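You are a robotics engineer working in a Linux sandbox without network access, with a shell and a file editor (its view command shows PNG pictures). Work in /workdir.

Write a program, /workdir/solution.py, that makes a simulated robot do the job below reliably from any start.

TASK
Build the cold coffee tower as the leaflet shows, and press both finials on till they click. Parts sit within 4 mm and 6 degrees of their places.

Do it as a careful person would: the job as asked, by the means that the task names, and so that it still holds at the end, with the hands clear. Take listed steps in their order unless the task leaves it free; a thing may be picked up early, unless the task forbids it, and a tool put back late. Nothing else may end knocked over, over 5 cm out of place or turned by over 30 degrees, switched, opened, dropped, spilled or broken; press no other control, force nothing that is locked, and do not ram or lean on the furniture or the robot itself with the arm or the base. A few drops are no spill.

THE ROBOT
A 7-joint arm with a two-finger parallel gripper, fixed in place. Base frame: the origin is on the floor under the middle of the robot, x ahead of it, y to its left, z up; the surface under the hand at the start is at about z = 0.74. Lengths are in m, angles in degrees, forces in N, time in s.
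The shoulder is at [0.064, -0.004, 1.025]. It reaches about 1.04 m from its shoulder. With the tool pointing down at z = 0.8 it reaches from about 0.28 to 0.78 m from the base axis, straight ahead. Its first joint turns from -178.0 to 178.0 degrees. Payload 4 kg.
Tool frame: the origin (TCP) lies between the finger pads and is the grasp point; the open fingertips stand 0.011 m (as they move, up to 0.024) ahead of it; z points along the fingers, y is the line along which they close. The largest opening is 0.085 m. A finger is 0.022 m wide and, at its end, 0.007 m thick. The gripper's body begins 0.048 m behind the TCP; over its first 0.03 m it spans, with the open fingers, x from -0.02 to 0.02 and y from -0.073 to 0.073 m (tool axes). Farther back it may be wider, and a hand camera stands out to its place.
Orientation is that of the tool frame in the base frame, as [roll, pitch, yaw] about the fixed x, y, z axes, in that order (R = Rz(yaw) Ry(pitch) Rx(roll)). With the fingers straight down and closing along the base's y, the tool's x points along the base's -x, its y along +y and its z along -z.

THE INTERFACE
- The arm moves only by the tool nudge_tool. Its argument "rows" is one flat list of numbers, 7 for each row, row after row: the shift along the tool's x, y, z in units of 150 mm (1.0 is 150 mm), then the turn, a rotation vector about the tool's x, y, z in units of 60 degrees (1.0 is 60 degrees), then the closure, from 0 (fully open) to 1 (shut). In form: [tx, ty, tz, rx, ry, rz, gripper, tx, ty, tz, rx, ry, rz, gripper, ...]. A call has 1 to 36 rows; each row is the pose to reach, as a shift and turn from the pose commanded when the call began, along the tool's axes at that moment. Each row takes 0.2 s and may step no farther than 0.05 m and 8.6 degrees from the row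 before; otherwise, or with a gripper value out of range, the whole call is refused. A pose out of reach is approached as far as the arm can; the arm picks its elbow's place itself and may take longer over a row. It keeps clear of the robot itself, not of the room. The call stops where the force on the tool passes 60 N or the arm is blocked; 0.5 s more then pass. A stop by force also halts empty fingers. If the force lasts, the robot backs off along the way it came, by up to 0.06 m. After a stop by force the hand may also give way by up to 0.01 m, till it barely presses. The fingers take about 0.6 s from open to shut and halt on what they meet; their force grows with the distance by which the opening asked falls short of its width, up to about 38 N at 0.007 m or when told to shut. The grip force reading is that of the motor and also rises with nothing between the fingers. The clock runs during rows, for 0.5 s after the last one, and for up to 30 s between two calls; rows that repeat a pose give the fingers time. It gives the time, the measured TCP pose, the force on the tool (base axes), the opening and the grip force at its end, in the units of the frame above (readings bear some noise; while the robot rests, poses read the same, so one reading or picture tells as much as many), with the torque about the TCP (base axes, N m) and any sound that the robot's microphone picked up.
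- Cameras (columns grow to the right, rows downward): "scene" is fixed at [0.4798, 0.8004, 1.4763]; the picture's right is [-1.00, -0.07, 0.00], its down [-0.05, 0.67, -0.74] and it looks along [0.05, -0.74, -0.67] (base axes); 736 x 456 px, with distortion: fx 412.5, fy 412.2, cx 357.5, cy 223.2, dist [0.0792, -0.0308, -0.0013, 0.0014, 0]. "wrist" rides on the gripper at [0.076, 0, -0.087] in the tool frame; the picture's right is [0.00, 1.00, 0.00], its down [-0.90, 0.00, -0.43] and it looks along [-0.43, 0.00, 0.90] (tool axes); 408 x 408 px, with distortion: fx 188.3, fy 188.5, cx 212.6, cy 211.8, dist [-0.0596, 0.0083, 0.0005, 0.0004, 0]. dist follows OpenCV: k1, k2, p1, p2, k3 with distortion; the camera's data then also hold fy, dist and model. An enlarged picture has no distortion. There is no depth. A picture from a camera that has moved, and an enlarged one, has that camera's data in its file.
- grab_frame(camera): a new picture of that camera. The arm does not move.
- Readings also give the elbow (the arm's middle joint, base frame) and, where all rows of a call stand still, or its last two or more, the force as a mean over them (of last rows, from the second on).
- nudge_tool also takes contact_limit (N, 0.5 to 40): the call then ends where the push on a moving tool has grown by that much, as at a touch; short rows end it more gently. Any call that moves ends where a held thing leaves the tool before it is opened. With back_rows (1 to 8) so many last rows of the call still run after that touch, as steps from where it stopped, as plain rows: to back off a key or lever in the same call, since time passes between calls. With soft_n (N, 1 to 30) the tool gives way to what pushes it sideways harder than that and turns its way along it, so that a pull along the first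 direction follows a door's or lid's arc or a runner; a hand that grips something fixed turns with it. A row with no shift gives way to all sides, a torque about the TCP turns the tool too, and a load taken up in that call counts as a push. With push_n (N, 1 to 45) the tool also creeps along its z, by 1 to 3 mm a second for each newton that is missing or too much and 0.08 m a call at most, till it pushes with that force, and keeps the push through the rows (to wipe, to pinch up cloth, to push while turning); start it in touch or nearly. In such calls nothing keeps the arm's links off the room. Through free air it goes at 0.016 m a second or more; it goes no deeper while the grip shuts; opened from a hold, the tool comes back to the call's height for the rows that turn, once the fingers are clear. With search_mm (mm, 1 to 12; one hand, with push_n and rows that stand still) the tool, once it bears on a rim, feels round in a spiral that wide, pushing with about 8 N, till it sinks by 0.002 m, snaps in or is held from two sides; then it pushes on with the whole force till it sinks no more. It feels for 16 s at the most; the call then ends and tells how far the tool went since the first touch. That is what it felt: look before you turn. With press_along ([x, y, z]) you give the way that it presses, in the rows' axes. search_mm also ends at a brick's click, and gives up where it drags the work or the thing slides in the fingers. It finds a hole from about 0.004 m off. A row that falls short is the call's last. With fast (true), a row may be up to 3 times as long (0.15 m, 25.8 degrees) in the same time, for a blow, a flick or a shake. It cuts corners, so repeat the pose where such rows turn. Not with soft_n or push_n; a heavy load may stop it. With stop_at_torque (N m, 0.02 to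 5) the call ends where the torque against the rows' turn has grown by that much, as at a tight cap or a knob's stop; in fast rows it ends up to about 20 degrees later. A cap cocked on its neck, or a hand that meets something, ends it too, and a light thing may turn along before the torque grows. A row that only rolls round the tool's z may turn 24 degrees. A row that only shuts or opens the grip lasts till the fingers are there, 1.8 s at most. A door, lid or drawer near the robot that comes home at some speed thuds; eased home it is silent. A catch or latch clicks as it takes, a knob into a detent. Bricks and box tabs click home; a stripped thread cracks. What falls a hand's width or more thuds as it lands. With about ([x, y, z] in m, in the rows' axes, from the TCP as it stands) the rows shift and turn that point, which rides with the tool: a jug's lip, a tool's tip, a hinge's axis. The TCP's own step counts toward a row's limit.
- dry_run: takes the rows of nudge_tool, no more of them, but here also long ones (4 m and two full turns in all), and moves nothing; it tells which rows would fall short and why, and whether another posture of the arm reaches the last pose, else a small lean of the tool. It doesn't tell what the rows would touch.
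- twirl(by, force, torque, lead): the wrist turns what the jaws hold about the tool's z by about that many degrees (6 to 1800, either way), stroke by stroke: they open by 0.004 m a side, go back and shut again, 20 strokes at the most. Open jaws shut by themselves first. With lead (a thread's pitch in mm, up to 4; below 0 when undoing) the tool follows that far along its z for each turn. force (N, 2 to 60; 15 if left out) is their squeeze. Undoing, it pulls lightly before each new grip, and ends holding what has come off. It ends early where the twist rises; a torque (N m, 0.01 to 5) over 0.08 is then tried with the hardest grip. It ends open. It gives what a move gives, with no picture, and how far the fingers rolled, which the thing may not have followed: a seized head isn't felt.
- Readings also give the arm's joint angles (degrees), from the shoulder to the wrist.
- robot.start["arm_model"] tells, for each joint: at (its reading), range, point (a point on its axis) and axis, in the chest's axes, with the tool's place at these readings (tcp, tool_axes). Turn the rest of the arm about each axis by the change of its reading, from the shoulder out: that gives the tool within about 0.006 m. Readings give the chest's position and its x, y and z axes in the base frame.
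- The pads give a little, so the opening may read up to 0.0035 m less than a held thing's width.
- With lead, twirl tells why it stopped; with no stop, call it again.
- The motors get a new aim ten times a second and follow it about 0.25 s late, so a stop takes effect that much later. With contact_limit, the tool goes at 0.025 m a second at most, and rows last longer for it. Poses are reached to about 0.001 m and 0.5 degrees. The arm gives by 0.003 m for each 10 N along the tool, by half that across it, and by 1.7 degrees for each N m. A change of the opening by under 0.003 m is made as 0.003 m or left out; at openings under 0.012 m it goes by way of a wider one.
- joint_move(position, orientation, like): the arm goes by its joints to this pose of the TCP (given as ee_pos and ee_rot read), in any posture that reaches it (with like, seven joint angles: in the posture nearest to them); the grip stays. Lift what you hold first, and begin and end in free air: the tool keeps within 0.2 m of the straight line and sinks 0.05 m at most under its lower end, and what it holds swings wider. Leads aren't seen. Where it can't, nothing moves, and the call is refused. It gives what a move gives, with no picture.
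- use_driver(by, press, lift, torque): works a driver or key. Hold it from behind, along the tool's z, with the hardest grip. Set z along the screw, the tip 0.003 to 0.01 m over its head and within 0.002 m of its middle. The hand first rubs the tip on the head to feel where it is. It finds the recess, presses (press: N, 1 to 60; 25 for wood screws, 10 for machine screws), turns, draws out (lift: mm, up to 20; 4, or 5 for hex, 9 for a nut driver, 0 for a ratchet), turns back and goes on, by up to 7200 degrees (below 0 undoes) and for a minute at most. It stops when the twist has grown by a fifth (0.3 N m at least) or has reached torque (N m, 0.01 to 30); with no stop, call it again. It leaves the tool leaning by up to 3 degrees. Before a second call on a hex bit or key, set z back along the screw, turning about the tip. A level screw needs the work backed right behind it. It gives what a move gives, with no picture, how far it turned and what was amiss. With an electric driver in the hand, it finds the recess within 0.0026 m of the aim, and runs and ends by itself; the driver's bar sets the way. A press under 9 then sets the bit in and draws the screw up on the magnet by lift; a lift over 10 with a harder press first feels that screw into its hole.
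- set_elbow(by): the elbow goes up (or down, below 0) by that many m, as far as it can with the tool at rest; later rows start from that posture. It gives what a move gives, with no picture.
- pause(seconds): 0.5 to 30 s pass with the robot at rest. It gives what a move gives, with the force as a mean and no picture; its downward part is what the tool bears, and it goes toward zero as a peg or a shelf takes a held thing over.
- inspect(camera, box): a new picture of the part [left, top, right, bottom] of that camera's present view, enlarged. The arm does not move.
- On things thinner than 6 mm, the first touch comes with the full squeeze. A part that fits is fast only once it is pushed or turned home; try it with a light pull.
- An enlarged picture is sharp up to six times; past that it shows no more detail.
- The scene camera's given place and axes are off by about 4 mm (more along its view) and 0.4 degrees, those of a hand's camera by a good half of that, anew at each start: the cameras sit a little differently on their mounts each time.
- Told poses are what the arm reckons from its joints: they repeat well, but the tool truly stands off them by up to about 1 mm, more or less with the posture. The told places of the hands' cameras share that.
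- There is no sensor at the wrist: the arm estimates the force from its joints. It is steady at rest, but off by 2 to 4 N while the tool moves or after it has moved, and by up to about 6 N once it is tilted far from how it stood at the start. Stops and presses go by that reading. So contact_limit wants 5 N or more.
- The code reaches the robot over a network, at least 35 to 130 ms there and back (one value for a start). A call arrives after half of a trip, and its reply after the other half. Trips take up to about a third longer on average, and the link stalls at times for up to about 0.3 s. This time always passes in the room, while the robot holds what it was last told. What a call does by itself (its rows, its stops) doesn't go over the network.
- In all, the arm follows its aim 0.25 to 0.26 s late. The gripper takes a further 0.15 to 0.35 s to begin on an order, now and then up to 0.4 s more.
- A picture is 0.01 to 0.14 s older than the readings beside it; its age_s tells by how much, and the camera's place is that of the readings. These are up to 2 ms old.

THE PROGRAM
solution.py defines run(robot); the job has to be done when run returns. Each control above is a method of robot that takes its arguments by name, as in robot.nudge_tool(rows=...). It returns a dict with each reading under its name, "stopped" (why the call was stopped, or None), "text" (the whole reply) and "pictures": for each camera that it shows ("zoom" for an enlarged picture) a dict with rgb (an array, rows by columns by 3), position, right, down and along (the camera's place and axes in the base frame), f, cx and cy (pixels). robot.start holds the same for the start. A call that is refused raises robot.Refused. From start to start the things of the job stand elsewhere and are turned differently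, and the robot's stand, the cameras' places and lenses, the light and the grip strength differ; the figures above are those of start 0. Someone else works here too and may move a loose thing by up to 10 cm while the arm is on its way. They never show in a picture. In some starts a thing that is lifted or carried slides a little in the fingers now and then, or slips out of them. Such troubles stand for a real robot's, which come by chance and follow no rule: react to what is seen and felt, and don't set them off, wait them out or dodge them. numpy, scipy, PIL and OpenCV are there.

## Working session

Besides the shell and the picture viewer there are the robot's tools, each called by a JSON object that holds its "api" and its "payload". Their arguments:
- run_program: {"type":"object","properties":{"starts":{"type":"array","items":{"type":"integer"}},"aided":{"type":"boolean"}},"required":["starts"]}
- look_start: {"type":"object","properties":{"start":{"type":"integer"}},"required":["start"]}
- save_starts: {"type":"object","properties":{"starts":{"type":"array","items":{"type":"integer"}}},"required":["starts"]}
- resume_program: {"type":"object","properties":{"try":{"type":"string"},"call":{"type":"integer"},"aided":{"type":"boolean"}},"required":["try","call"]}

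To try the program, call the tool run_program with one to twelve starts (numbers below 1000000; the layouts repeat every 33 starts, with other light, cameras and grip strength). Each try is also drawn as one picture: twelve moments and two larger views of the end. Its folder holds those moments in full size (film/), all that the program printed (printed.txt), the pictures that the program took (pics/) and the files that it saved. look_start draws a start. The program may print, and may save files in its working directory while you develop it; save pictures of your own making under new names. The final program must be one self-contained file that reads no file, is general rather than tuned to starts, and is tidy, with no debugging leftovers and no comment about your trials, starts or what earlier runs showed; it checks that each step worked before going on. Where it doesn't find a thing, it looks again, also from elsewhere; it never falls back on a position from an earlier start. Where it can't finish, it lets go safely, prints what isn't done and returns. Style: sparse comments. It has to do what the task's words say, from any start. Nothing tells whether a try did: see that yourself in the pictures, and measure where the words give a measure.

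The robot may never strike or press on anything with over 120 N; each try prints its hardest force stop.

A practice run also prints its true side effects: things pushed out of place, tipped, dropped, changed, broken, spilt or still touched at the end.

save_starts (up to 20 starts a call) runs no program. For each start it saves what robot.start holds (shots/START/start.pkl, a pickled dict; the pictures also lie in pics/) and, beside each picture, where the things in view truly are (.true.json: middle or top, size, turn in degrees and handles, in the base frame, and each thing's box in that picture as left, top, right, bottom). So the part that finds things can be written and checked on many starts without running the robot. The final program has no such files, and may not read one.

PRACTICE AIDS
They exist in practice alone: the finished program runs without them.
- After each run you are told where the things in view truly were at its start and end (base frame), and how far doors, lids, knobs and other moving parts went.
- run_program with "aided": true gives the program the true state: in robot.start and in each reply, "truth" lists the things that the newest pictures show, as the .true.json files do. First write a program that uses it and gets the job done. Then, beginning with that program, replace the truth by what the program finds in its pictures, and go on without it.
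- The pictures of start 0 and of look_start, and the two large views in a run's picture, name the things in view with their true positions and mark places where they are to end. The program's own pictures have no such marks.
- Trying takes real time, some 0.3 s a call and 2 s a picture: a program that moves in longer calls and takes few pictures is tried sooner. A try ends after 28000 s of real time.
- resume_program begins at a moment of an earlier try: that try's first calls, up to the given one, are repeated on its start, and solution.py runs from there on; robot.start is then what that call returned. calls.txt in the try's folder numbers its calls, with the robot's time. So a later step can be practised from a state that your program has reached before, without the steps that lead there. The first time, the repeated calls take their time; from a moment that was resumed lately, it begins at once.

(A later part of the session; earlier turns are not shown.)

```bash
cd /workdir; cat dev/m4_find.py dev/m2_parts.py
```

```text
# ---------------------------------------------------------------- finding things

CELL = 5 * MM
CORNER = np.array([0.1, -0.8])
CELLS = (180, 320)
ROOM = [GREEN, PINE, WHITE, BLACK, GROUNDS, STEEL, PAPER]
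RESTS = {'funnel': (0, 55, 90, 180), 'valve': (0, 52, 90, 180), 'beaker': (0, 47, 90, 180),
         'flask': (0, 56, 90, 180), 'lid': (0, 143), 'disc': (0,), 'basket': (0, 85), 'carafe': (0, 90, 180),
         'finial': (0, 90), 'leaflet': (60,), **{f'{size} post': (0, 90) for size in ('short', 'medium', 'long')}}
SHOULDER = {'funnel': 26 * MM, 'valve': 26 * MM, 'beaker': 15 * MM, 'flask': 14 * MM}


def cast(solids, T, eye, rays):
    """Distances and colours where rays from eye meet solids that stand at T."""
    eye, rays = carry(inv(T), eye), rays @ T[:3, :3]
    t, colour = (np.array(a) for a in zip(*[s.trace(eye, rays) for s in solids]))
    return t.min(0), colour[t.argmin(0), np.arange(len(rays))]


def hand_solids(gap):
    return [Board((b[1] - b[0]) / MM, BLACK, at=np.r_[b[:, :2].mean(0), b[0, 2]] / MM)
            for b in hand_boxes(gap)[:9]]


def hand_screens(view):
    load = [(view.held.solids, view.tool @ view.held.T)] if view.held else []
    return [(hand_solids(view.gap), view.tool)] + load


class Canvas:
    """A view at half size, with the distance and the likelihood of what explains each pixel so far."""

    def __init__(self, view, table, things=()):
        self.view, self.eye = view, view.T[:3, 3]
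        self.ll = view.likelihoods()
        self.shape = self.ll.shape[:2]
        u = np.indices(self.shape)[::-1].transpose(1, 2, 0) * 2 + 0.5
        self.rays = unit(np.dstack([(u - view.c) / view.f, np.ones(self.shape)]) @ view.T[:3, :3].T)
        self.P = np.array([[view.f, 0, view.c[0] - 0.5], [0, view.f, view.c[1] - 0.5], [0, 0, 2]]) @ inv(view.T)[:3]
        self.depth = (self.eye[2] - TABLE + 0.004) / np.maximum(-self.rays[..., 2], 1e-3)
        i = np.rint((self.eye[:2] + self.rays[..., :2] * self.depth[..., None] - CORNER) / CELL).astype(int)
        on_table = table[i[..., 0].clip(0, CELLS[0] - 1), i[..., 1].clip(0, CELLS[1] - 1)]
        room = np.maximum(self.ll[..., ROOM].max(2), self.ll.max(2) - 2.5)
        self.best = np.where(on_table, self.ll[..., GREEN], room)
        hand = np.min([cast(*s, self.eye, self.rays.reshape(-1, 3))[0] for s in hand_screens(view)], 0)
        self.depth[ndimage.binary_dilation(np.isfinite(hand).reshape(self.shape), iterations=2)] = 0
        for thing in things:
            self.add(thing)

    def pixels(self, points):
        h = points @ self.P[:, :3].T + self.P[:, 3]
        return h[..., :2] / np.maximum(h[..., 2:], 1e-3)

    def cover(self, thing):
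        """The pixels in which the thing would show: rows, columns, distances and colours."""
        u = self.pixels(thing.points)
        low, high = (np.clip(a, 0, self.shape[::-1]).astype(int) for a in (u.min(0) - 2, u.max(0) + 4))
        y, x = np.mgrid[low[1]:high[1], low[0]:high[0]].reshape(2, -1)
        t, colour = cast(thing.solids, thing.T, self.eye, self.rays[y, x]) if len(y) else (y, y)
        front = t <= self.depth[y, x]
        return y[front], x[front], t[front], colour[front]

    def add(self, thing):
        y, x, t, colour = self.cover(thing)
        self.depth[y, x] = t
        self.best[y, x] = np.maximum(self.ll[y, x, colour], self.ll[y, x].max(1) - 0.7 if thing.kind == 'leaflet' else -9)

    def bareness(self, thing):
        """For each pixel of the thing, how much better the table's colour fits than its own."""
        y, x, _, colour = self.cover(thing)
        return self.ll[y, x, GREEN] - self.ll[y, x, colour]

    def gain(self, points, colour):
        """How much better the pixels of these points are explained by their colours."""
        u = np.rint(self.pixels(points)).astype(int)
        x, y = u[..., 0].clip(0, self.shape[1] - 1), u[..., 1].clip(0, self.shape[0] - 1)
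        shown = (x == u[..., 0]) & (y == u[..., 1]) & (np.linalg.norm(points - self.eye, axis=-1) < self.depth[y, x] + 0.004)
        return shown * (self.ll[y, x, colour] - self.best[y, x])


def table_top(views):
    """Which cells of the ground plan belong to the table."""
    votes = np.zeros(CELLS)
    for view in views:
        canvas = Canvas(view, np.ones(CELLS, bool))
        seen = canvas.depth > 0
        votes += plan_of(canvas, (seen * np.where(canvas.ll.argmax(2) == GREEN, 1, -0.5)).astype(np.float32), TABLE)
    labels, _ = ndimage.label(ndimage.binary_opening(votes > 0.2, iterations=2))
    sizes = np.bincount(labels.ravel(), minlength=2)
    cells = np.argwhere(labels == 1 + sizes[1:].argmax())[:, ::-1].astype(np.int32)
    mask = np.zeros(CELLS, np.uint8)
    return cv2.fillConvexPoly(mask, cv2.convexHull(cells), 1) > 0 if len(cells) else mask > 0


def plan_of(canvas, image, z):
    """An image of the canvas as it falls on the ground plan at height z."""
    H = canvas.P @ [[0, CELL, CORNER[0]], [CELL, 0, CORNER[1]], [0, 0, z], [0, 0, 1]]
    return cv2.warpPerspective(image, H, CELLS[::-1], flags=cv2.INTER_LINEAR | cv2.WARP_INVERSE_MAP)


def resting(kind, tilt):
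    """The pose of a thing that rests at this tilt on z = 0, with its middle over the origin."""
    R = turn(EX, tilt)
    middle = R @ BOUNDS[kind].mean(0)
    return frame(R, [-middle[0], -middle[1], -(SKIN[kind][0] @ R[2]).min()])


def footing(kind, tilt, xy, things):
    """The height on which a thing with its middle at each xy would rest."""
    z = np.full(len(xy), TABLE)
    for board in things:
        if board.kind in BOARDS[1:] and kind not in BOARDS:
            slab = board.solids[0]
            p = carry(inv(board.T), np.c_[xy, z])
            top = board.T[2, 3] + 2 * slab.half[2]
            z[(np.abs(p[:, :2]) < slab.half[:2]).all(1)] = top
            for x, r in slab.holes:
                if r > 0.01 and tilt == 0 and kind in SHOULDER:
                    z[np.hypot(p[:, 0] - x, p[:, 1]) < 0.008] = max(TABLE, top - SHOULDER[kind])
    return z


def seeds(canvases, kinds, things, allowed, rng):
    """Likely poses for each kind, from a dense search of the ground plan."""
    step, levels = 6 * MM, 26
    volume = np.zeros((levels, *CELLS, len(SAMPLES)), np.float32)
    for c in canvases:
        gain = np.maximum(c.ll - c.best[..., None], -2.5) * (c.depth > 0)[..., None]
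        for k in range(0, len(SAMPLES), 4):
            image = np.ascontiguousarray(gain[..., k:k + 4])
            for level in range(levels):
                volume[level, ..., k:k + 4] += plan_of(c, image, TABLE + level * step)
    strides = np.array(volume.strides) // volume.itemsize
    evidence = volume[:12].max(0)
    for kind in kinds:
        skin, _, colours = SKIN[kind]
        wide = kind in BOARDS
        near = ndimage.maximum_filter(evidence[..., np.unique(colours)].max(2), 5) > 1.5
        cells = np.argwhere(near & allowed)
        cells = cells[(cells % 2 == 0).all(1)] if wide else cells
        for board in things:
            if board.kind == 'peg board' and 'post' in kind:
                for peg in board.solids[1:]:
                    yield Thing(kind, board.T @ frame(p=peg.at + EZ * 0.012))
                cells = cells[footing(kind, 0, cells * CELL + CORNER, [board]) == TABLE]
            if board.kind == 'rack' and kind in SHOULDER:
                for x, _ in board.solids[0].holes:
                    yield Thing(kind, board.T @ frame(p=[x, 0, 0.03 - SHOULDER[kind]]))
        xy = cells * CELL + CORNER
        for tilt in RESTS.get(kind, (0,)) if len(cells) else ():
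            T, points, shades = resting(kind, tilt), [], []
            for eye in ring(5) * 0.16 + EZ * 0.4:
                rays = unit(carry(T, skin[rng.integers(len(skin), size=30 if wide else 16)]) - eye)
                t, colour = cast(SOLIDS[kind], T, eye, rays)
                hit = np.isfinite(t)
                points.append(eye + rays[hit] * t[hit, None])
                shades.append(colour[hit])
            points, shades = np.vstack(points), np.concatenate(shades)
            low = points[:, 2] < (levels - 1) * step
            points, shades = points[low], shades[low]
            z = footing(kind, tilt, xy, things)
            yaws = (np.arange(-130, -49, 5) if kind == 'leaflet' else np.arange(0, 180, 6) if wide
                    else np.arange(0, 360, 20) if tilt % 180 else np.zeros(1))
            origin = (np.c_[np.rint((z - TABLE) / step).astype(int), cells] @ strides[:3]).astype(np.int32)
            scores = []
            for yaw in yaws:
                offset = np.rint(points @ turn(EZ, yaw).T / [CELL, CELL, step]).astype(int) @ strides[[1, 2, 0]]
                scores.append(volume.take(origin[:, None] + (offset + shades).astype(np.int32), mode='clip').mean(1))
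            scores = np.array(scores)
            stubby = kind in ('funnel', 'valve', 'finial')
            for rank in range(COUNT[kind] + 1):
                spot = np.linalg.norm(xy - xy[scores.max(0).argmax()], axis=1) < (0.05 if wide else 0.025)
                local = scores * spot
                for _ in range(1 if wide or tilt % 180 == 0 else 8 if stubby and rank < COUNT[kind] else 2):
                    j, i = np.unravel_index(local.argmax(), local.shape)
                    if local[j, i] > 0.3:
                        yield Thing(kind, frame(turn(EZ, yaws[j]), np.r_[xy[i], z[i]]) @ T)
                    local[np.abs((yaws - yaws[j] + 180) % 360 - 180) < (30 if stubby else 90)] = 0
                scores[:, spot] = 0


def settle(thing, canvases, spread, rng):
    """Shifts and turns a thing about its middle till its colours lie best on the pictures."""
    skin, normals, colours = SKIN[thing.kind]
    pick = rng.permutation(len(skin))[:900 if thing.kind in BOARDS else 450]
    middle = thing.middle
    p, n, colours = carry(thing.T, skin[pick]), normals[pick] @ thing.T[:3, :3].T, colours[pick]
    samples = []
    for c in canvases:
        u = c.pixels(p)
        if ((u > 0) & (u < c.shape[::-1])).all(1).any():
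            rays = unit(p - c.eye)
            facing = -(rays * n).sum(1)
            free = cast(thing.solids, thing.T, c.eye, rays)[0] > np.linalg.norm(p - c.eye, axis=1) - 2 * MM
            samples.append((c, np.flatnonzero(np.where(facing > 0, free, facing > -0.3))))
    x, width = np.zeros(6), np.array(spread, float)
    for _ in range(9):
        tries = x + rng.normal(size=(40, 6)) * width
        R = np.swapaxes(Rotation.from_rotvec(tries[:, 3:]).as_matrix(), 1, 2)
        points, facings = (p - middle) @ R + middle + tries[:, None, :3], n @ R
        score = np.zeros(len(tries))
        for c, i in samples:
            d = c.eye - points[:, i]
            area = np.maximum(0, (d * facings[:, i]).sum(2)) / (d * d).sum(2) ** 1.5
            score += (area * c.gain(points[:, i], colours[i])).sum(1)
        elite = tries[np.argsort(-score)[:7]]
        x, width = elite.mean(0), 0.5 * width + 0.5 * elite.std(0)
    return Thing(thing.kind, nudged(thing, x))


def nudged(thing, x):
    middle = thing.middle
    return frame(p=middle) @ twist(x) @ frame(p=-middle) @ thing.T


def worth(thing, canvases):
    """How much the thing adds to explaining the pictures, how far its materials' colours fall
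    short on average, and how many pixels show it."""
    gain, miss, count = 0, np.zeros(len(SAMPLES)), np.zeros(len(SAMPLES))
    for c in canvases:
        y, x, _, colour = c.cover(thing)
        if len(y):
            ll = c.ll[y, x, colour]
            gain += (ll - c.best[y, x]).sum()
            miss += np.bincount(colour, c.ll[y, x].max(1) - ll, len(SAMPLES))
            count += np.bincount(colour, minlength=len(SAMPLES))
    weight = count ** 0.3 * (count > 0.03 * count.sum())
    return gain, (weight * miss / np.maximum(count, 1)).sum() / max(weight.sum(), 1), count.sum()


def screens_for(thing, view, others):
    near = [t for t in others if t is not thing and t.kind != 'leaflet'
            and np.linalg.norm(t.middle - thing.middle) < 0.25]
    return [(t.solids, t.T) for t in near] + hand_screens(view)


def shows(view, thing):
    return view.inside(view.pixels(carry(inv(view.T), thing.points[::7]))).sum() > 8


def refine(thing, views, others, spread, reach=4 * MM):
    """The thing as its edges place it, and how well the edges bear it out."""
    views = [v for v in views if shows(v, thing)]
    x, support = fit_edges([(v, thing.solids, lambda x, v=v: inv(v.T) @ nudged(thing, x), screens_for(thing, v, others))
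                            for v in views], spread, reach)
    return Thing(thing.kind, nudged(thing, x)), sum(s * n for s, n in support) / (1 + sum(n for _, n in support))


FLAT = np.array([4 * MM, 4 * MM, 0.5 * MM, 0.005, 0.005, 0.15])
FREE = np.array([4 * MM, 4 * MM, 4 * MM, 0.15, 0.15, 0.15])


def find(views, table, known, wanted, allowed=None):
    """Looks for the wanted kinds (a list, with repeats) among what the known things leave unexplained."""
    rng = np.random.default_rng(0)
    canvases = [Canvas(v, table, known) for v in views]
    allowed = ndimage.binary_dilation(table, iterations=3) & (True if allowed is None else allowed)
    found, wanted = [], list(wanted)
    small = [k for k in SOLIDS if k not in BOARDS]
    for stage in (('leaflet', 'rack', 'base'), ('peg board', 'shelf'), small, BOARDS, small):
        kinds, wide = [k for k in stage if k in wanted], stage is not small
        if not kinds:
            continue
        ranked = [[np.inf, seed, None] for seed in seeds(canvases, kinds, known + found, allowed, rng)]
        while ranked:
            ranked.sort(key=lambda r: r[0])
            claim, thing, trust = ranked.pop()
            if thing.kind not in wanted or claim <= 0:
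                continue
            gain, miss, count = worth(thing, canvases)
            value = gain * np.exp(-0.5 * miss) * (2 if trust is None else trust)
            if value < 0.95 * claim:
                ranked.append([value, thing, trust])
            elif trust is None:
                for width in (5, 2) if thing.kind == 'leaflet' else (1,):
                    thing = settle(thing, canvases, FLAT * [width, width, 0, 0, 0, 0.4 if wide else 1], rng)
                ranked.append([np.inf, thing, 1])
                if 5 < thing.tilt < 175 and not wide and thing.kind not in ('funnel', 'valve', 'finial'):
                    ranked.append([np.inf, settle(thing, canvases, FREE * 1.3, rng), 1])
            elif trust == 1:
                flat = wide or not 5 < thing.tilt < 175
                thing, support = refine(thing, views, known + found, FLAT * [1, 1, 2, 5, 5, 1] if flat else FREE * 0.7,
                                        (12 if thing.kind == 'leaflet' else 4) * MM)
                thing.stats = [round(support, 2)]  #D
                if support > 0.14:
                    ranked.append([np.inf, thing, min(0.99, support / 0.45) * (0.75 if thing.tilt > 110 else 1)])
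            elif gain > max(100, 0.6 * count) and miss < 1.6:
                thing.stats += [round(gain / max(count, 1), 2), round(miss, 2), int(count)]  #D
                found.append(thing)
                wanted.remove(thing.kind)
                for c in canvases:
                    c.add(thing)
    return found


PADS = [Board((21.7, b - a, 37.5), BLACK, at=(-0.4, side * (42.9 + (a + b) / 2), -25.3))
        for side in (-1, 1) for a, b in ((0, 1.6), (1.6, 6.8))]


def calibrate(views, boards, fingers):
    """Finds how the camera sits on its mount, from the boards and the finger pads; corrects the views."""
    error = inv(views[0].told) @ views[0].T

    def pose(i, x):
        return nudged(boards[i], np.r_[x[7 + 3 * i:9 + 3 * i], x[6], 0, 0, x[9 + 3 * i]])

    sightings = [(v, PADS, lambda x: inv(MOUNT @ error @ twist(x[:6])), ()) for v in fingers]
    for i, board in enumerate(boards):
        board.T = frame(turn(EZ, np.degrees(np.arctan2(board.T[1, 0], board.T[0, 0]))), np.r_[board.T[:2, 3], TABLE])
        sightings += [(v, board.solids, lambda x, v=v, i=i: inv(v.told @ error @ twist(x[:6])) @ pose(i, x),
                       screens_for(board, v, ())) for v in views if shows(v, board)]
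    x, _ = fit_edges(sightings, [3 * MM] * 3 + [0.008] * 3 + [0.5 * MM] + [4 * MM, 4 * MM, 0.03] * len(boards), 5 * MM)
    for i, board in enumerate(boards):
        board.T = pose(i, x)
    for v in views + fingers:
        v.T = v.told @ error @ twist(x[:6])
    return error @ twist(x[:6])


# ---------------------------------------------------------------- the kit (mm; z = 0 at each part's foot)

GREEN, WOOD, BRASS, PINE, WHITE, BLACK, AQUA, BLUE, AMBER, GROUNDS, STEEL, PAPER = range(12)
PIN_X = 70


def post(body):
    return [Lathe([(0, 21, BLACK), (5.5, 21), (5.5, 1.5, BRASS), (7, 0), (11, 0), (11, 20, WOOD), (10.8, body),
                   (5, body, BRASS), (5, body + 28), (3.2, body + 30), (0, body + 30)])]


SOLIDS = {
    'base': [Board((199, 129, 19.6), WOOD), Lathe([(34, 22, BRASS), (34, 23.5), (29.8, 23.5), (29.8, 22)])]
            + [Lathe([(5, 22, BRASS), (5, 38), (3.2, 40), (0, 40)], (x, 0)) for x in (-PIN_X, PIN_X)],
    'shelf': [Board((176, 56, 12), WOOD, [(-PIN_X, 5.6), (0, 16.8), (PIN_X, 5.6)])],
    'short post': post(50),
    'medium post': post(90),
    'long post': post(115),
    'carafe': [Lathe([(0, 0, AQUA), (26, 0), (27.7, 4), (27.7, 50), (20, 61)], clear=True),
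               Lathe([(17, 61, BLACK), (20, 61), (20, 72), (17, 72), (17, 61)])],
    'funnel': [Lathe([(0, 0, WHITE), (2.8, 0), (15.7, 17), (15.7, 26), (22, 26), (25.6, 34), (25.6, 52),
                      (22, 52), (22, 34), (0, 34)])],
    'beaker': [Lathe([(0, 0, AMBER), (13, 0), (15.8, 3), (15.8, 15), (27, 15), (27, 77), (24, 77), (24, 20),
                      (0, 20)], clear=True)],
    'basket': [Lathe([(0, 0, STEEL), (20, 0), (23.1, 6), (23.1, 45), (27.1, 45), (27.1, 57), (24, 57, GROUNDS),
                      (23.6, 49), (0, 49)])],
    'disc': [Lathe([(0, 0, BLACK), (21, 0), (23.2, 3), (23.2, 6), (27.4, 6), (27.4, 15), (0, 15)])],
    'finial': [Lathe([(0, 19, BLACK), (5.5, 19), (5.5, 1.5, BRASS), (7, 0), (11, 0), (10.9, 20), (9.6, 25),
                      (3.8, 31), (0, 31)])],
    'valve': [Lathe([(0, 0, BRASS), (2.3, 0), (7, 7.5), (7, 14), (13, 14), (15.6, 17), (15.6, 26), (22.6, 26),
                     (22.6, 48), (18, 48), (16.5, 46.5), (16.5, 33), (0, 33)])],
    'flask': [Lathe([(0, 0, BLUE), (13, 0), (15.8, 3), (15.8, 14), (21, 14), (29, 24), (29, 80), (26, 80),
                     (26, 24), (0, 24)], clear=True)],
    'lid': [Lathe([(0, 0, WOOD), (23, 0), (25.2, 3), (25.2, 7), (29, 7), (29, 12), (26.6, 14), (9, 14, BRASS),
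                   (9, 26), (6, 29), (0, 29)])],
    'rack': [Board((310, 80, 30), PINE, [(x, 17.2) for x in (-117, -39, 39, 117)])],
    'peg board': [Board((299, 59.6, 11.5), PINE)]
                 + [Lathe([(4.8, 12, PINE), (4.8, 25), (3, 27), (0, 27)], (x, 0)) for x in range(-125, 126, 50)],
    'leaflet': [Board((420, 297, 3), PAPER, at=(0, 148.5, -3))],
}
BOARDS = ('leaflet', 'rack', 'peg board', 'base', 'shelf')
SKIN = {kind: [np.concatenate(a) for a in zip(*[s.skin((8 if kind in BOARDS else 4) * MM) for s in solids])]
        for kind, solids in SOLIDS.items()}
BOUNDS = {kind: np.array([skin[0].min(0), skin[0].max(0)]) for kind, skin in SKIN.items()}
COUNT = {kind: 3 if kind == 'shelf' else 2 if kind == 'finial' or 'post' in kind else 1 for kind in SOLIDS}


class Thing:
    def __init__(self, kind, T):
        self.kind, self.T, self.solids = kind, T, SOLIDS[kind]

    @property
    def middle(self):
        return carry(self.T, BOUNDS[self.kind].mean(0))

    @property
    def tilt(self):
        return angle(self.T[:3, 2], EZ)

    @property
    def points(self):
        return carry(self.T, SKIN[self.kind][0])


def hand_boxes(gap):
    """The hand as boxes (low and high corner, tool frame): first the fingers, then the rest."""
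    y = gap / MM / 2
    tip = 24.3 - 13.3 * (y / 42.5) ** 2.7
    finger = [[(-11, y, tip - 38), (11, y + 7.5, tip)], [(-11, y + 7, tip - 45), (11, y + 14, tip - 7)],
              [(-19, y + 4, -80), (19, y + 33, tip - 40)], [(-19, y / 2 + 8, -80), (19, y + 8, tip / 2 - 56)]]
    mirrored = [[(a[0], -b[1], a[2]), (b[0], -a[1], b[2])] for a, b in finger]
    body = [[(-20, -60, -100), (20, 60, -68)], [(-40, -40, -200), (40, 40, -93)], [(-30, -38, -95), (30, 38, -72)],
            [(-58, -17, -122), (-35, 17, -82)], [(35, -14, -130), (97, 14, -80)], [(35, -46, -175), (80, 46, -128)]]
    return np.array(finger + mirrored + body) * MM
```

```bash
cd /workdir; cat dev/m0_head.py dev/m1_solids.py dev/m3_fit.py dev/m4_colour.py
```

```text
"""Builds the cold coffee tower of the leaflet: finds the parts with the hand camera, plans a grasp
that also suits each part's place, and checks every step by sight and touch."""
from collections import Counter, namedtuple
from functools import cache

import cv2
import numpy as np
from scipy import ndimage
from scipy.spatial import cKDTree
from scipy.spatial.transform import Rotation, Slerp

MM = 1e-3
TABLE = 0.74
EX, EY, EZ = np.eye(3)


def unit(v):
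    v = np.asarray(v, float)
    return v / np.maximum(np.linalg.norm(v, axis=-1, keepdims=True), 1e-12)


def turn(axis, degrees):
    return Rotation.from_rotvec(unit(axis) * np.radians(degrees)).as_matrix()


def frame(R=None, p=(0, 0, 0)):
    T = np.eye(4)
    T[:3, 3] = p
    if R is not None:
        T[:3, :3] = R
    return T


def inv(T):
    return frame(T[:3, :3].T, -T[:3, :3].T @ T[:3, 3])


def carry(T, points):
    return points @ T[:3, :3].T + T[:3, 3]


def shifted(T, by):
    return frame(T[:3, :3], T[:3, 3] + by)


def angle(a, b):
    return np.degrees(np.arccos(np.clip(unit(a) @ unit(b), -1, 1)))


def swing(a, b):
    """The smallest rotation that takes direction a to direction b."""
    axis = np.cross(a, b)
    if np.linalg.norm(axis) < 1e-9:
        axis = np.cross(a, EX if abs(a[0]) < 0.9 else EY)
    return turn(axis, angle(a, b))


def twist(x):
    return frame(Rotation.from_rotvec(x[3:]).as_matrix(), x[:3])


def untwist(T):
    return np.r_[T[:3, 3], Rotation.from_matrix(T[:3, :3]).as_rotvec()]


def apart(A, B):
    """The distance (m) and the angle (degrees) between two poses."""
    x = untwist(inv(A) @ B)
    return np.linalg.norm(x[:3]), np.degrees(np.linalg.norm(x[3:]))


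def ring(n):
    a = np.linspace(0, 2 * np.pi, n, endpoint=False)
    return np.c_[np.cos(a), np.sin(a), np.zeros(n)]


# ---------------------------------------------------------------- solids

class Lathe:
    """A turned solid. The profile (mm) runs from the foot outward and up, as (r, z, colour)."""

    def __init__(self, profile, at=(0, 0), clear=False):
        self.r, self.z = np.array([p[:2] for p in profile], float).T * MM
        self.colour = []
        for p in profile[:-1]:
            self.colour.append(p[2] if len(p) > 2 else self.colour[-1])
        self.at = np.r_[at, 0] * MM
        self.clear = clear
        self.dr, self.dz = np.diff(self.r), np.diff(self.z)
        self.normal = unit(np.c_[self.dz, -self.dr])

    def edges(self, eye, step):
        eye = eye - self.at
        points, tangents = [], []
        last = len(self.dr) - 1
        for i in np.flatnonzero(self.r > 0):
            a, b = max(i - 1, 0), min(i, last)
            u = ring(max(12, int(2 * np.pi * self.r[i] / step)))
            p = u * self.r[i] + EZ * self.z[i]
            if a != b and self.normal[a] @ self.normal[b] > 0.9 and self.colour[a] == self.colour[b]:
                facing = [((u * n[0] + EZ * n[1]) * (eye - p)).sum(1) > 0 for n in self.normal[[a, b]]]
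                u, p = u[facing[0] != facing[1]], p[facing[0] != facing[1]]
            points.append(p)
            tangents.append(np.c_[-u[:, 1], u[:, 0], u[:, 2]])
        for i in np.flatnonzero(self.normal[:, 0] > 0.1):
            nr, nz = self.normal[i]
            c = (self.r[i] - nz * (eye[2] - self.z[i]) / nr) / max(np.hypot(eye[0], eye[1]), 1e-9)
            n = int(np.hypot(self.dr[i], self.dz[i]) / step + 0.5)
            if abs(c) < 1 and n:
                t = (np.arange(n)[:, None] + 0.5) / n
                for a in np.arctan2(eye[1], eye[0]) + np.array([-1, 1]) * np.arccos(c):
                    u = np.array([np.cos(a), np.sin(a), 0])
                    along = u * self.dr[i] + EZ * self.dz[i]
                    points.append(u * self.r[i] + EZ * self.z[i] + t * along)
                    tangents.append(np.tile(unit(along), (n, 1)))
        return np.vstack(points) + self.at, np.vstack(tangents)

    def trace(self, eye, rays):
        """How far along each ray the solid is first met, and with which colour."""
        o = eye - self.at
        with np.errstate(all='ignore'):
            k = self.dr / self.dz
            r0 = self.r[:-1] + k * (o[2] - self.z[:-1])
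            kz = k * rays[:, 2:]
            a = (rays[:, :2] ** 2).sum(1, keepdims=True) - kz ** 2
            b = (rays[:, :2] @ o[:2])[:, None] - r0 * kz
            root = np.sqrt(b ** 2 - a * (o[:2] @ o[:2] - r0 ** 2))
            t = (-b - np.sign(self.dz) * root) / a
            s = (o[2] + t * rays[:, 2:] - self.z[:-1]) / self.dz
            flat = self.dz == 0
            tf = (self.z[:-1][flat] - o[2]) / rays[:, 2:]
            t[:, flat] = tf
            s[:, flat] = (np.hypot(o[0] + tf * rays[:, :1], o[1] + tf * rays[:, 1:2])
                          - self.r[:-1][flat]) / self.dr[flat]
        t[~((s >= 0) & (s <= 1) & (t > 0))] = np.inf
        return t.min(1), np.array(self.colour)[t.argmin(1)]

    def skin(self, step):
        """Points on the surface, with their normals and colours."""
        points, normals, colours = [], [], []
        for i, (nr, nz) in enumerate(self.normal):
            n = int(np.hypot(self.dr[i], self.dz[i]) / step + 0.7)
            for t in (np.arange(n) + 0.5) / max(n, 1):
                r = self.r[i] + t * self.dr[i]
                u = ring(max(3, int(2 * np.pi * r / step + 0.5)))
                points.append(u * r + EZ * (self.z[i] + t * self.dz[i]) + self.at)
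                normals.append(u * nr + EZ * nz)
                colours += [self.colour[i]] * len(u)
        return np.vstack(points), np.vstack(normals), np.array(colours)


class Board:
    """A box (mm) that stands on z = 0, with upright holes (x, radius) along its middle line."""
    clear = False

    def __init__(self, size, colour, holes=(), at=(0, 0, 0)):
        self.half = np.array(size, float) * MM / 2
        self.mid = np.array(at) * MM + EZ * self.half[2]
        self.colour = colour
        self.holes = np.array(holes, float).reshape(-1, 2) * MM

    def hole_at(self, p):
        index = np.full(len(p), -1)
        for i, (x, r) in enumerate(self.holes):
            index[np.hypot(p[:, 0] - x, p[:, 1]) < r] = i
        return index

    def edges(self, eye, step):
        points, tangents = [], []
        for i, e in enumerate(np.eye(3)):
            n = max(1, int(2 * self.half[i] / step))
            t = (np.arange(n)[:, None] + 0.5) / n * 2 - 1
            for a, b in ((1, 1), (1, -1), (-1, 1), (-1, -1)):
                points.append((t * e + a * np.roll(e, 1) + b * np.roll(e, 2)) * self.half)
                tangents.append(np.tile(e, (n, 1)))
        for x, r in self.holes:
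            u = ring(max(12, int(2 * np.pi * r / step)))
            for z in (-self.half[2], self.half[2]):
                points.append(u * r + [x, 0, z])
                tangents.append(np.c_[-u[:, 1], u[:, 0], u[:, 2]])
        return np.vstack(points) + self.mid, np.vstack(tangents)

    def trace(self, eye, rays):
        o = eye - self.mid
        with np.errstate(all='ignore'):
            a, b = (-self.half - o) / rays, (self.half - o) / rays
            t, out = np.minimum(a, b).max(1), np.maximum(a, b).min(1)
            miss = ~((t < out) & (t > 0))
            first, second = self.hole_at(o + t[:, None] * rays), self.hole_at(o + out[:, None] * rays)
        t = np.where(first >= 0, out, t)
        t[miss | ((first >= 0) & (first == second))] = np.inf
        return t, np.full(len(t), self.colour)

    def skin(self, step):
        points, normals = [], []
        ticks = [((np.arange(n) + 0.5) / n * 2 - 1) for n in np.maximum(1, (2 * self.half / step + 0.5).astype(int))]
        for i, e in enumerate(np.eye(3)):
            for side in (-1, 1):
                grid = np.meshgrid(*[[side] if j == i else ticks[j] for j in range(3)])
                points.append(np.stack(grid, -1).reshape(-1, 3) * self.half)
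                normals.append(np.tile(e * side, (len(points[-1]), 1)))
        points, normals = np.vstack(points), np.vstack(normals)
        keep = self.hole_at(points) < 0
        return points[keep] + self.mid, normals[keep], np.full(keep.sum(), self.colour)


# ---------------------------------------------------------------- pictures and edge fitting

def camera_frame(pic):
    axes = np.c_[pic['right'], pic['down'], pic['along']]
    return frame(Rotation.from_matrix(axes).as_matrix(), pic['position'])


class View:
    """An undistorted picture. `told` is the camera's place as read, `T` the place as corrected."""

    def __init__(self, pic, error=np.eye(4), gap=0.085, tint=None, held=None):
        self.rgb = np.ascontiguousarray(pic['rgb'][..., :3], np.uint8)
        self.f, self.c = pic['f'], np.array([pic['cx'], pic['cy']]) - 0.5
        self.size = np.array(self.rgb.shape[1::-1])
        self.told = camera_frame(pic)
        self.T = self.told @ error
        self.gap, self.held = gap, held
        self.tool = self.told @ inv(MOUNT)
        self.tint = next(t for t in (table_tint(self.rgb), tint, TABLE_TINT) if t is not None)
        self.ll = None
        lab = cv2.cvtColor(cv2.GaussianBlur(self.rgb.astype(np.float32) / 255, (0, 0), 0.7), cv2.COLOR_RGB2Lab)
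        lab[..., 1:] *= 1.5
        self.gx, self.gy = (cv2.Scharr(lab, -1, *d) / 32 for d in ((1, 0), (0, 1)))

    def likelihoods(self):
        if self.ll is None:
            half = cv2.resize(self.rgb, None, fx=0.5, fy=0.5, interpolation=cv2.INTER_AREA)
            self.ll = likelihoods(half, self.tint)
        return self.ll

    def pixels(self, p):
        """Picture coordinates of points given in the camera's frame."""
        return p[..., :2] / np.maximum(p[..., 2:], 1e-3) * self.f + self.c

    def inside(self, u, margin=2):
        return ((u > margin) & (u < self.size - 1 - margin)).all(-1)

    def crossings(self, u, n, reach):
        """Edges that cross the normals n within reach pixels of u: their offsets and strengths."""
        k = np.arange(-reach, reach + 1, dtype=float)
        at = (u[:, None] + n[:, None] * k[:, None]).astype(np.float32)
        gx, gy = (cv2.remap(g, at, None, cv2.INTER_LINEAR) for g in (self.gx, self.gy))
        across = ((gx * n[:, :1, None] + gy * n[:, 1:, None]) ** 2).sum(2)
        square = across / ((gx ** 2 + gy ** 2).sum(2) + 1e-6)
        g = np.sqrt(across)
        a, b, c = g[:, :-2], g[:, 1:-1], g[:, 2:]
        peak = (b > a) & (b >= c)
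        offset = k[1:-1] + np.where(peak, 0.5 * (a - c) / np.minimum(a - 2 * b + c, -1e-6), 0)
        return offset, peak * b / (b + 4) * np.minimum(b / 1.5, 1) * square[:, 1:-1] ** 6


def hidden(solids, eye, points, slack=0.6 * MM):
    rays = points - eye
    length = np.linalg.norm(rays, axis=1)
    out = np.zeros(len(points), bool)
    for s in solids:
        if not s.clear:
            out |= s.trace(eye, rays / length[:, None])[0] < length - slack
    return out


def outline(view, solids, T, screens=(), spacing=5):
    """The edges of solids at T (camera frame) that the view shows: points, pixels and normals."""
    eye = inv(T)[:3, 3]
    step = max(spacing * np.linalg.norm(eye) / view.f, 1.2 * MM)
    p, t = (np.vstack(a) for a in zip(*[s.edges(eye, step) for s in solids]))
    u = view.pixels(carry(T, p))
    d = view.pixels(carry(T, p + t * 1e-4)) - u
    keep = view.inside(u) & (np.linalg.norm(d, axis=1) > 0.25e-4 * view.f / np.linalg.norm(eye))
    keep[keep] = ~hidden(solids, eye, p[keep])
    for others, S in screens:
        M = inv(S) @ view.T
        keep[keep] = ~hidden(others, M[:3, 3], carry(M @ T, p[keep]), 1.5 * MM)
    return p[keep], u[keep], unit(d[keep])[:, ::-1] * [1, -1]


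def fit_edges(sightings, spread, reach=3 * MM):
    """Finds the parameters x that lay the models' edges on the pictures' edges.

    A sighting is (view, solids, place, screens), where place(x) is the model's pose in the
    camera's frame; spread is the prior's deviation for each parameter. Returns x and, for each
    sighting, how well its edges are borne out (0 to 1) and how many there are."""
    spread = np.asarray(spread, float)
    x = np.zeros(len(spread))
    support = [(0.0, 0)] * len(sightings)
    for blur in [reach * 0.55 ** i for i in range(8) if reach * 0.55 ** i > 0.3 * MM] + [0]:
        terms = []
        for i, (view, solids, place, screens) in enumerate(sightings):
            T = place(x)
            p, u, n = outline(view, solids, T, screens)
            if len(p) < 8:
                support[i] = (0.0, 0)
                continue
            sigma = max(0.8, blur * view.f / carry(T, p)[:, 2].mean())
            J = np.column_stack([((view.pixels(carry(place(x + 1e-5 * e), p)) - u) * n).sum(1) / 1e-5
                                 for e in np.eye(len(x))])
            terms.append((i, J, sigma, *view.crossings(u, n, int(2.5 * sigma + 3))))
        dx = np.zeros(len(x))
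        for _ in range(8):
            H, g = np.diag(spread ** -2), -x / spread ** 2
            for i, J, sigma, offset, strength in terms:
                w = strength * np.exp(-0.5 * ((offset - (J @ dx)[:, None]) / sigma) ** 2)
                support[i] = (float(w.max(1).mean()), len(w))
                total = w.sum(1)
                weight = total / (total + 0.25) / sigma ** 2 * 0.3
                H += J.T * weight @ J
                g += J.T @ (weight * (w * offset).sum(1) / (total + 1e-9))
            dx = np.linalg.solve(H, g)
        x = x + dx
    return x, support


# ---------------------------------------------------------------- colours

TABLE_TINT = np.array([150.0, 175.0, 135.0])
PALETTE = {
    GREEN: '353f25 90ab7c 90ab7c 90ab7c 90ab7c 90ab7c 90ab7c 90ab7c 90ab7c 90ab7c 90ab7c 90ab7c',
    WOOD: '191206 341c0b 58351f 58361f 58361f 5b3922 62402a 65432d 6a4833 6e4e39 7c5e4a aa9282',
    BRASS: '250d03 311801 5d3204 57390d 4a3f15 644408 53562c 725714 755421 9d8337 b6ae55 ccd88f',
    PINE: '5a4421 86693a b3945b b7995e bea265 cbb577 ccb578 cdb87b d0c084 d1c387 d2c58a d3c68b',
    WHITE: '2e2a1f 504b3c 7b7762 817d67 a7a690 a7a690 a7a690 a7a690 a7a690 e7f3e7 e7f3e7 e7f3e7',
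    BLACK: '0b0e08 1b1b18 1e1f1b 1e231b 2f302c 2b3931 333b31 383934 50514c 555752 6d706e 6f7270',
    AQUA: '5d7b71 5d7b71 5d7b71 5d7b71 5d7b71 5d7b71 5d7b71 5d7b71 5d7b71 5d7b71 627e73 c0e1e1',
    BLUE: '1d3a59 1d3a59 203b55 1d3a5a 233e56 313c4d 284456 324b53 234964 344e5b 3e554d 7992aa',
    AMBER: '612505 5c290b 5b2e0e 5d2d0d 642b09 5c3515 703008 4e3c20 573a1b 663518 584d2f 605f3c',
    GROUNDS: '060303 0f0906 1a100b 281c14 281c14 281c14 281c14 281c14 281c14 281c14 281c14 281c14',
    STEEL: '33422a 3e4f34 485b3d 485b3d 485b3d 606651 707766 7d8477 8e958d 929a93 a1aaa7 d8e2eb',
    PAPER: '341f14 705f49 6c604e d3d2c5 d3d2c5 d3d2c5 d3d2c5 d3d2c5 d3d2c5 d3d2c5 d3d2c5 d3d2c5',
}


def table_tint(rgb):
    """The table's colour in a picture, or None where too little of it shows."""
    p = rgb[::4, ::4].reshape(-1, 3).astype(float)
    green = p[(p[:, 1] > 1.04 * p[:, 0]) & (p[:, 1] > 1.12 * p[:, 2]) & (p[:, 1] > 60)]
    if len(green) < 0.04 * len(p):
        return None
    return np.median(green[green[:, 1] >= np.median(green[:, 1])], axis=0)


def shade(rgb):
    """Colours as brightness and two hues, in steps that can just be told apart."""
    r, g, b = np.moveaxis(np.log(rgb + 16), -1, 0)
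    return np.stack([(r + g + b) / 0.6, (r - g) / 0.055, (r / 2 + g / 2 - b) / 0.085], -1).astype(np.float32)


SAMPLES = [shade(np.frombuffer(bytes.fromhex(PALETTE[c]), np.uint8).reshape(-1, 3).astype(float))
           for c in sorted(PALETTE)]


def likelihoods(rgb, tint):
    """For each pixel, the log of the chance that it shows each material."""
    x = shade(rgb * (TABLE_TINT / tint)).reshape(-1, 3)
    p = np.column_stack([((1 + ((x[:, None] - s) ** 2).sum(2) / 6) ** -4.5).mean(1) for s in SAMPLES]) + 1e-9
    return np.log(p / p.sum(1, keepdims=True) + 0.015).reshape(*rgb.shape[:2], -1).astype(np.float32)
```

```bash
cd /workdir; ls runs | tail -15; grep -n -B6 "refused" runs/018_start46/calls_log.txt | head -60; grep -n -B4 "refused" runs/018_start49/calls_log.txt | head -40; cat dev/sum.sh; cat dev/ed.py; cat dev/st.py
```

```text
016_start8
016_start9
017_start9
018_start36
018_start37
018_start38
018_start39
018_start40
018_start43
018_start44
018_start46
018_start47
018_start49
018_start51
018_start52
628-634  presence flask s0.33 g2.7 n20795 v90
629-635  call 1 rows err (0.4 0.0 0.0 -0.1 0.1 0.1) F [ 0.2 3.7 -1.4] gap 0.0724 q [-82. 57. -8. 86. -53. 54. -70.] [ 0.394 -0.475 0.796]
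630-638  call 9 rows 8 err (0.3 0.3 -0.2 -0.2 0.1 0.0) F [ 0.6 3.8 -1.3] gap 0.0724 q [-80. 60. -9. 86. -54. 51. -69.] [ 0.417 -0.469 0.774]
631-640  call 1 rows err (0.1 0.1 -0.3 0.0 0.3 0.0) F [ 1.9 3.6 -2.5] gap 0.057 q [-80. 59. -9. 86. -54. 50. -69.] [ 0.417 -0.469 0.774]
632-640  gap 0.057 (0.1 0.1 -0.3 0.0 0.3 0.0)
633-641  call 6 rows err (0.4 -0.2 -0.4 0.1 0.4 -0.0) F [ 1.6 4.7 -5. ] gap 0.057 q [-80. 55. -8. 86. -53. 53. -73.] [ 0.417 -0.469 0.814]
634:641 TROUBLE a move was refused: it found no way there; nothing moved
--
661-673  call 1 rows err (-0.2 0.6 0.1 -0.3 -0.1 0.1) F [ 2.3 3.9 -0.3] gap 0.0724 q [ -86. 64. -3. 73. -47. 78. -123.] [ 0.343 -0.461 0.806]
662-676  call 9 rows 8 err (-0.1 -0.3 0.1 -0.3 -0.1 0.1) F [0.7 4.9 0.7] gap 0.0724 q [ -84. 65. -4. 75. -49. 75. -122.] [ 0.366 -0.448 0.786]
663-677  call 1 rows err (0.3 0.1 -0.3 0.0 -0.1 0.1) F [-0.6 3.8 -1.1] gap 0.0581 q [ -84. 65. -4. 75. -49. 74. -122.] [ 0.366 -0.448 0.787]
664-677  gap 0.0581 (0.3 0.1 -0.3 0.0 -0.1 0.1)
665-679  call 6 rows err (0.1 -0.0 0.2 0.1 -0.1 0.1) F [-0.1 4.5 -2.6] gap 0.0581 q [ -84. 61. -4. 76. -49. 77. -125.] [ 0.366 -0.448 0.826]
666-682  call 9 rows err (0.2 -0.8 -0.1 -0.0 0.2 -0.3) F [ 2.3 4.3 -3.8] gap 0.0581 q [ -92. 29. -3. 92. -44. 93. -131.] [ 0.278 -0.34 1.057]
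667:682 TROUBLE a move was refused: it found no way there; nothing moved
--
697-720  call 1 rows err (-0.2 0.4 -0.8 -0.1 -0.2 0.2) F [-0.3 3.3 1.1] gap 0.0581 q [ -93. 67. -4. 71. -49. 76. -125.] [ 0.291 -0.512 0.789]
698-720  gap 0.0581 (-0.2 0.4 -0.8 -0.1 -0.2 0.2)
699-721  call 6 rows err (0.4 -0.5 -0.3 0.0 -0.1 0.1) F [ 1.8 3.3 -2. ] gap 0.0581 q [ -93. 63. -4. 72. -49. 78. -127.] [ 0.291 -0.512 0.828]
700-721  draw in [0.08 0. 0. ] 0.09
701-723  call 6 rows err (-0.2 -0.1 0.2 0.0 -0.0 -0.0) F [-0.2 5.5 -1.6] gap 0.0581 q [ -86. 63. -6. 70. -52. 73. -132.] [ 0.371 -0.512 0.828]
702-726  call 9 rows err (0.9 -0.4 0.6 0.0 -0.1 0.1) F [ 2.1 3.3 -2.1] gap 0.0581 q [ -95. 31. -5. 89. -49. 87. -138.] [ 0.29 -0.399 1.059]
703:726 TROUBLE a move was refused: it found no way there; nothing moved
--
733-764  call 1 rows err (-0.3 0.2 -0.6 -0.1 -0.1 0.1) F [1.1 5.7 1.6] gap 0.0581 q [ -94. 64. -4. 78. -53. 70. -122.] [ 0.292 -0.504 0.789]
734-764  gap 0.0581 (-0.3 0.2 -0.6 -0.1 -0.1 0.1)
735-766  call 6 rows err (0.5 -0.1 -0.1 0.1 -0.1 0.1) F [ 2.4 5. -1.2] gap 0.0581 q [ -94. 60. -4. 79. -53. 72. -125.] [ 0.292 -0.503 0.828]
736-766  draw in [0.08 0. 0. ] 0.09
737-768  call 6 rows err (0.0 0.1 0.7 0.0 0.0 -0.0) F [-0.4 4.7 -2.8] gap 0.0581 q [ -87. 60. -7. 78. -56. 67. -129.] [ 0.372 -0.503 0.828]
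738-770  call 9 rows err (0.1 -0.1 -1.0 0.1 0.0 0.0) F [ 1.4 5.2 -3.1] gap 0.0581 q [ -86. 40. -4. 65. -53. 88. -157.] [ 0.371 -0.503 1.098]
739:770 TROUBLE a move was refused: it found no way there; nothing moved
--
769-810  call 1 rows err (-0.3 0.6 -0.8 -0.3 -0.2 0.0) F [-1.8 5.4 -0.7] gap 0.0581 q [ -96. 61. -7. 89. -60. 62. -118.] [ 0.296 -0.494 0.787]
770-810  gap 0.0581 (-0.3 0.6 -0.8 -0.3 -0.2 0.0)
771-812  call 6 rows err (0.1 0.2 -0.2 -0.1 -0.1 0.1) F [ 1.8 5. -3.6] gap 0.0581 q [ -96. 57. -7. 90. -58. 63. -122.] [ 0.296 -0.494 0.826]
772-812  draw in [0.08 0. 0. ] 0.09
773-813  call 6 rows err (0.5 -0.2 0.7 -0.0 -0.0 -0.0) F [ 2.1 5.1 -3.6] gap 0.0581 q [ -89. 57. -9. 89. -63. 57. -124.] [ 0.376 -0.493 0.825]
774-816  call 9 rows err (0.6 0.4 0.0 0.1 0.0 -0.0) F [ 1.9 3.2 -4. ] gap 0.0581 q [ -87. 34. -6. 77. -55. 77. -157.] [ 0.376 -0.492 1.095]
775:816 TROUBLE a move was refused: it found no way there; nothing moved
--
802-850  call 1 rows err (0.0 -0.3 -0.2 0.2 -0.1 0.1) F [ 0.6 4.1 -1.7] gap 0.0577 q [-97. 69. -8. 64. -49. 72. 47.] [ 0.276 -0.576 0.787]
803-850  gap 0.0577 (0.0 -0.3 -0.2 0.2 -0.1 0.1)
804-852  call 6 rows err (0.2 -0.0 -0.4 0.1 -0.1 0.1) F [ 2.3 4.2 -3.7] gap 0.0577 q [-97. 65. -8. 65. -49. 74. 44.] [ 0.276 -0.576 0.827]
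805-852  draw in [0.1 0.05 0. ] 0.07
806-854  call 7 rows err (-0.1 -0.1 0.6 -0.4 -0.0 -0.1) F [-0.2 3.6 -2.1] gap 0.0577 q [-90. 60. -12. 79. -54. 60. 47.] [ 0.372 -0.521 0.826]
807-856  call 7 rows err (-0.4 0.5 -0.4 -0.1 -0.0 -0.0) F [ 0.3 3.5 -4.6] gap 0.057 q [-89. 43. -10. 73. -50. 75. 28.] [ 0.371 -0.52 1.021]
808:856 TROUBLE a move was refused: it found no way there; nothing moved
--
834-887  call 1 rows err (0.2 -0.1 -0.9 0.2 0.0 -0.3) F [0.2 5. 3.8] gap 0.0577 q [-95. 66. -7. 75. -49. 71. 56.] [ 0.295 -0.504 0.786]
835-887  gap 0.0577 (0.2 -0.1 -0.9 0.2 0.0 -0.3)
836-889  call 6 rows err (-0.4 -0.1 0.5 -0.0 0.0 -0.3) F [ 2. 4.1 -3.8] gap 0.0577 q [-95. 61. -7. 76. -48. 73. 53.] [ 0.296 -0.503 0.825]
837-889  draw in [0.08 0. 0. ] 0.09
838-891  call 6 rows err (0.3 0.2 -0.1 -0.0 -0.0 0.0) F [ 2.7 4.4 -3.8] gap 0.0577 q [-88. 62. -9. 75. -52. 68. 49.] [ 0.376 -0.504 0.825]
839-893  call 7 rows err (0.8 -0.0 0.4 -0.1 -0.0 0.0) F [-0.3 4. -3.6] gap 0.0577 q [-87. 46. -9. 68. -50. 82. 31.] [ 0.376 -0.504 1.02 ]
840:893 TROUBLE a move was refused: it found no way there; nothing moved
--
865-921  call 9 rows 8 err (0.0 -0.1 -0.4 -0.0 0.0 0.3) F [ 1. 2.5 -2.1] gap 0.0721 q [-96. 63. -8. 82. -53. 65. 57.] [ 0.296 -0.501 0.787]
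866-922  call 1 rows err (0.1 -0.5 -0.7 -0.0 -0.1 -0.1) F [ 0.2 4.1 -2.4] gap 0.0577 q [-96. 63. -8. 82. -52. 65. 57.] [ 0.296 -0.501 0.788]
867-922  gap 0.0577 (0.1 -0.5 -0.7 -0.0 -0.1 -0.1)
868-924  call 6 rows err (0.3 -0.2 0.3 -0.2 -0.2 -0.0) F [-0.2 2.7 -3.3] gap 0.0577 q [-96. 59. -8. 82. -52. 67. 54.] [ 0.297 -0.501 0.827]
576-549  call 1 rows err (-0.1 -0.0 -0.2 0.2 0.1 0.1) F [ 0.1 0.1 -1.6] gap 0.0221 q [ 83. 57. 12. 88. 51. 43. -126.] [0.397 0.488 0.767]
577-549  gap 0.0221 (-0.1 -0.0 -0.2 0.2 0.1 0.1)
578-550  call 6 rows err (0.3 -0.3 -0.3 0.2 0.1 0.1) F [ 0.3 0.1 -1.9] gap 0.0221 q [ 82. 53. 11. 88. 50. 46. -122.] [0.397 0.489 0.807]
579-552  call 4 rows err (-0.9 -0.1 0.3 -0.0 -0.1 0.0) F [ 0.2 -0.5 -1.7] gap 0.0221 q [ 81. 47. 9. 87. 47. 52. -115.] [0.397 0.489 0.867]
580:552 TROUBLE a move was refused: it found no way there; nothing moved
--
633-609  tower (-0.2 0.2 0.2 0.0) [0. 0.1] fini0.32/148 long0.00/0 shel0.60/166
634-609  presence finial s0.32 g2.6 n3311 v92
635-609 STEP 16 finial real 1079 cpu 96
636-609  take finial c5.0 lean 45 [ 0. 15. 30.] q [101. 52. 15. 138. 80. 33. -10.]
637:609 TROUBLE a move was refused: it found no way there; nothing moved
638-609  take finial c5.0 lean 45 [ 0. 15. 30.] q [101. 52. 15. 138. 80. 33. -10.]
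639:609 TROUBLE a move was refused: it found no way there; nothing moved
640-609  take finial c5.0 lean 45 [ 0. 15. 30.] q [101. 52. 15. 138. 80. 33. -10.]
641:609 TROUBLE a move was refused: it found no way there; nothing moved
642-609  take finial c5.0 lean 45 [ 0. 15. 30.] q [101. 52. 15. 138. 80. 33. -10.]
643:609 TROUBLE a move was refused: it found no way there; nothing moved
644-609  take finial c5.0 lean 45 [ 0. 15. 30.] q [101. 52. 15. 138. 80. 33. -10.]
645:609 TROUBLE a move was refused: it found no way there; nothing moved
646-609  take finial c5.0 lean 45 [ 0. 15. 30.] q [101. 52. 15. 138. 80. 33. -10.]
647:609 TROUBLE a move was refused: it found no way there; nothing moved
648-609  take finial c5.0 lean 45 [ 0. 15. 30.] q [101. 52. 15. 138. 80. 33. -10.]
649:609 TROUBLE a move was refused: it found no way there; nothing moved
650-609  take finial c5.0 lean 45 [ 0. 15. 30.] q [101. 52. 15. 138. 80. 33. -10.]
651:609 TROUBLE a move was refused: it found no way there; nothing moved
652-609  take finial c5.0 lean 45 [ 0. 15. 30.] q [101. 52. 15. 138. 80. 33. -10.]
653:609 TROUBLE a move was refused: it found no way there; nothing moved
654-609  take finial c5.0 lean 45 [ 0. 15. 30.] q [101. 52. 15. 138. 80. 33. -10.]
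655:609 TROUBLE a move was refused: it found no way there; nothing moved
656-609  take finial c5.0 lean 45 [ 0. 15. 30.] q [101. 52. 15. 138. 80. 33. -10.]
657:609 TROUBLE a move was refused: it found no way there; nothing moved
658-609  take finial c5.0 lean 45 [ 0. 15. 30.] q [101. 52. 15. 138. 80. 33. -10.]
659:609 TROUBLE a move was refused: it found no way there; nothing moved
660-609  take finial c5.0 lean 45 [ 0. 15. 30.] q [101. 52. 15. 138. 80. 33. -10.]
661:609 TROUBLE a move was refused: it found no way there; nothing moved
662-609  take finial c5.0 lean 45 [ 0. 15. 30.] q [101. 52. 15. 138. 80. 33. -10.]
663:609 TROUBLE a move was refused: it found no way there; nothing moved
664-609  take finial c5.0 lean 45 [ 0. 15. 30.] q [101. 52. 15. 138. 80. 33. -10.]
665:609 TROUBLE a move was refused: it found no way there; nothing moved
for d in runs/$1_start*; do echo "== ${d#*_start} $(grep -E '^[0-9]+ END' $d/log.txt)"; grep -E "TROUBLE|text|STUCK|Trace|Error|False|POSTURE|moved|absent|search" $d/log.txt | grep -v "heard: snap$" | grep -v "TROUBLE.*left the tool" | sed 's/; the commanded pose is now the measured one//' | cut -c1-150 | uniq -f1 | head -${2:-12}; done
def sub(f,a,b):
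    f=f'/workdir/dev/{f}.py';s=open(f).read();assert s.count(a)==1,(f,a,s.count(a));open(f,'w').write(s.replace(a,b))
def cut(f,a,b,new):
    f=f'/workdir/dev/{f}.py';s=open(f).read();assert s.count(a)==1,(f,a,s.count(a));i=s.index(a);j=s.index(b,i) if b else len(s);open(f,'w').write(s[:i]+new+s[j:])
exec(open('/workdir/dev/rv.py').read())
np.set_printoptions(suppress=True,linewidth=200,precision=3)
def getjob(run,step):
    L=getlog(run);s=L['states'][step]
    job=Job.__new__(Job);arm=Arm.__new__(Arm);job.arm=arm;arm.kinematics=Kinematics.__new__(Kinematics);arm.kinematics.__dict__.update(s['kin'])
    arm.joints=np.radians([0,10,0,90,0,80,0.]);arm.pose=arm.aim=arm.kinematics.forward(arm.joints[None])[0][0];arm.gap=arm.opening=OPEN;arm.lens=s['lens']
    job.error,job.tint,job.table=s['error'],s['tint'],s['table'];job.held=None;job.studied=[];job.vetted=[]
    job.tower={Step(*k):Thing(k[0],T) for k,T in s['tower']};job.loose=[Thing(*t) for t in s['loose']];job.ghosts=[];job.fast={Step(*k) for k in s['fast']}
    return job
```

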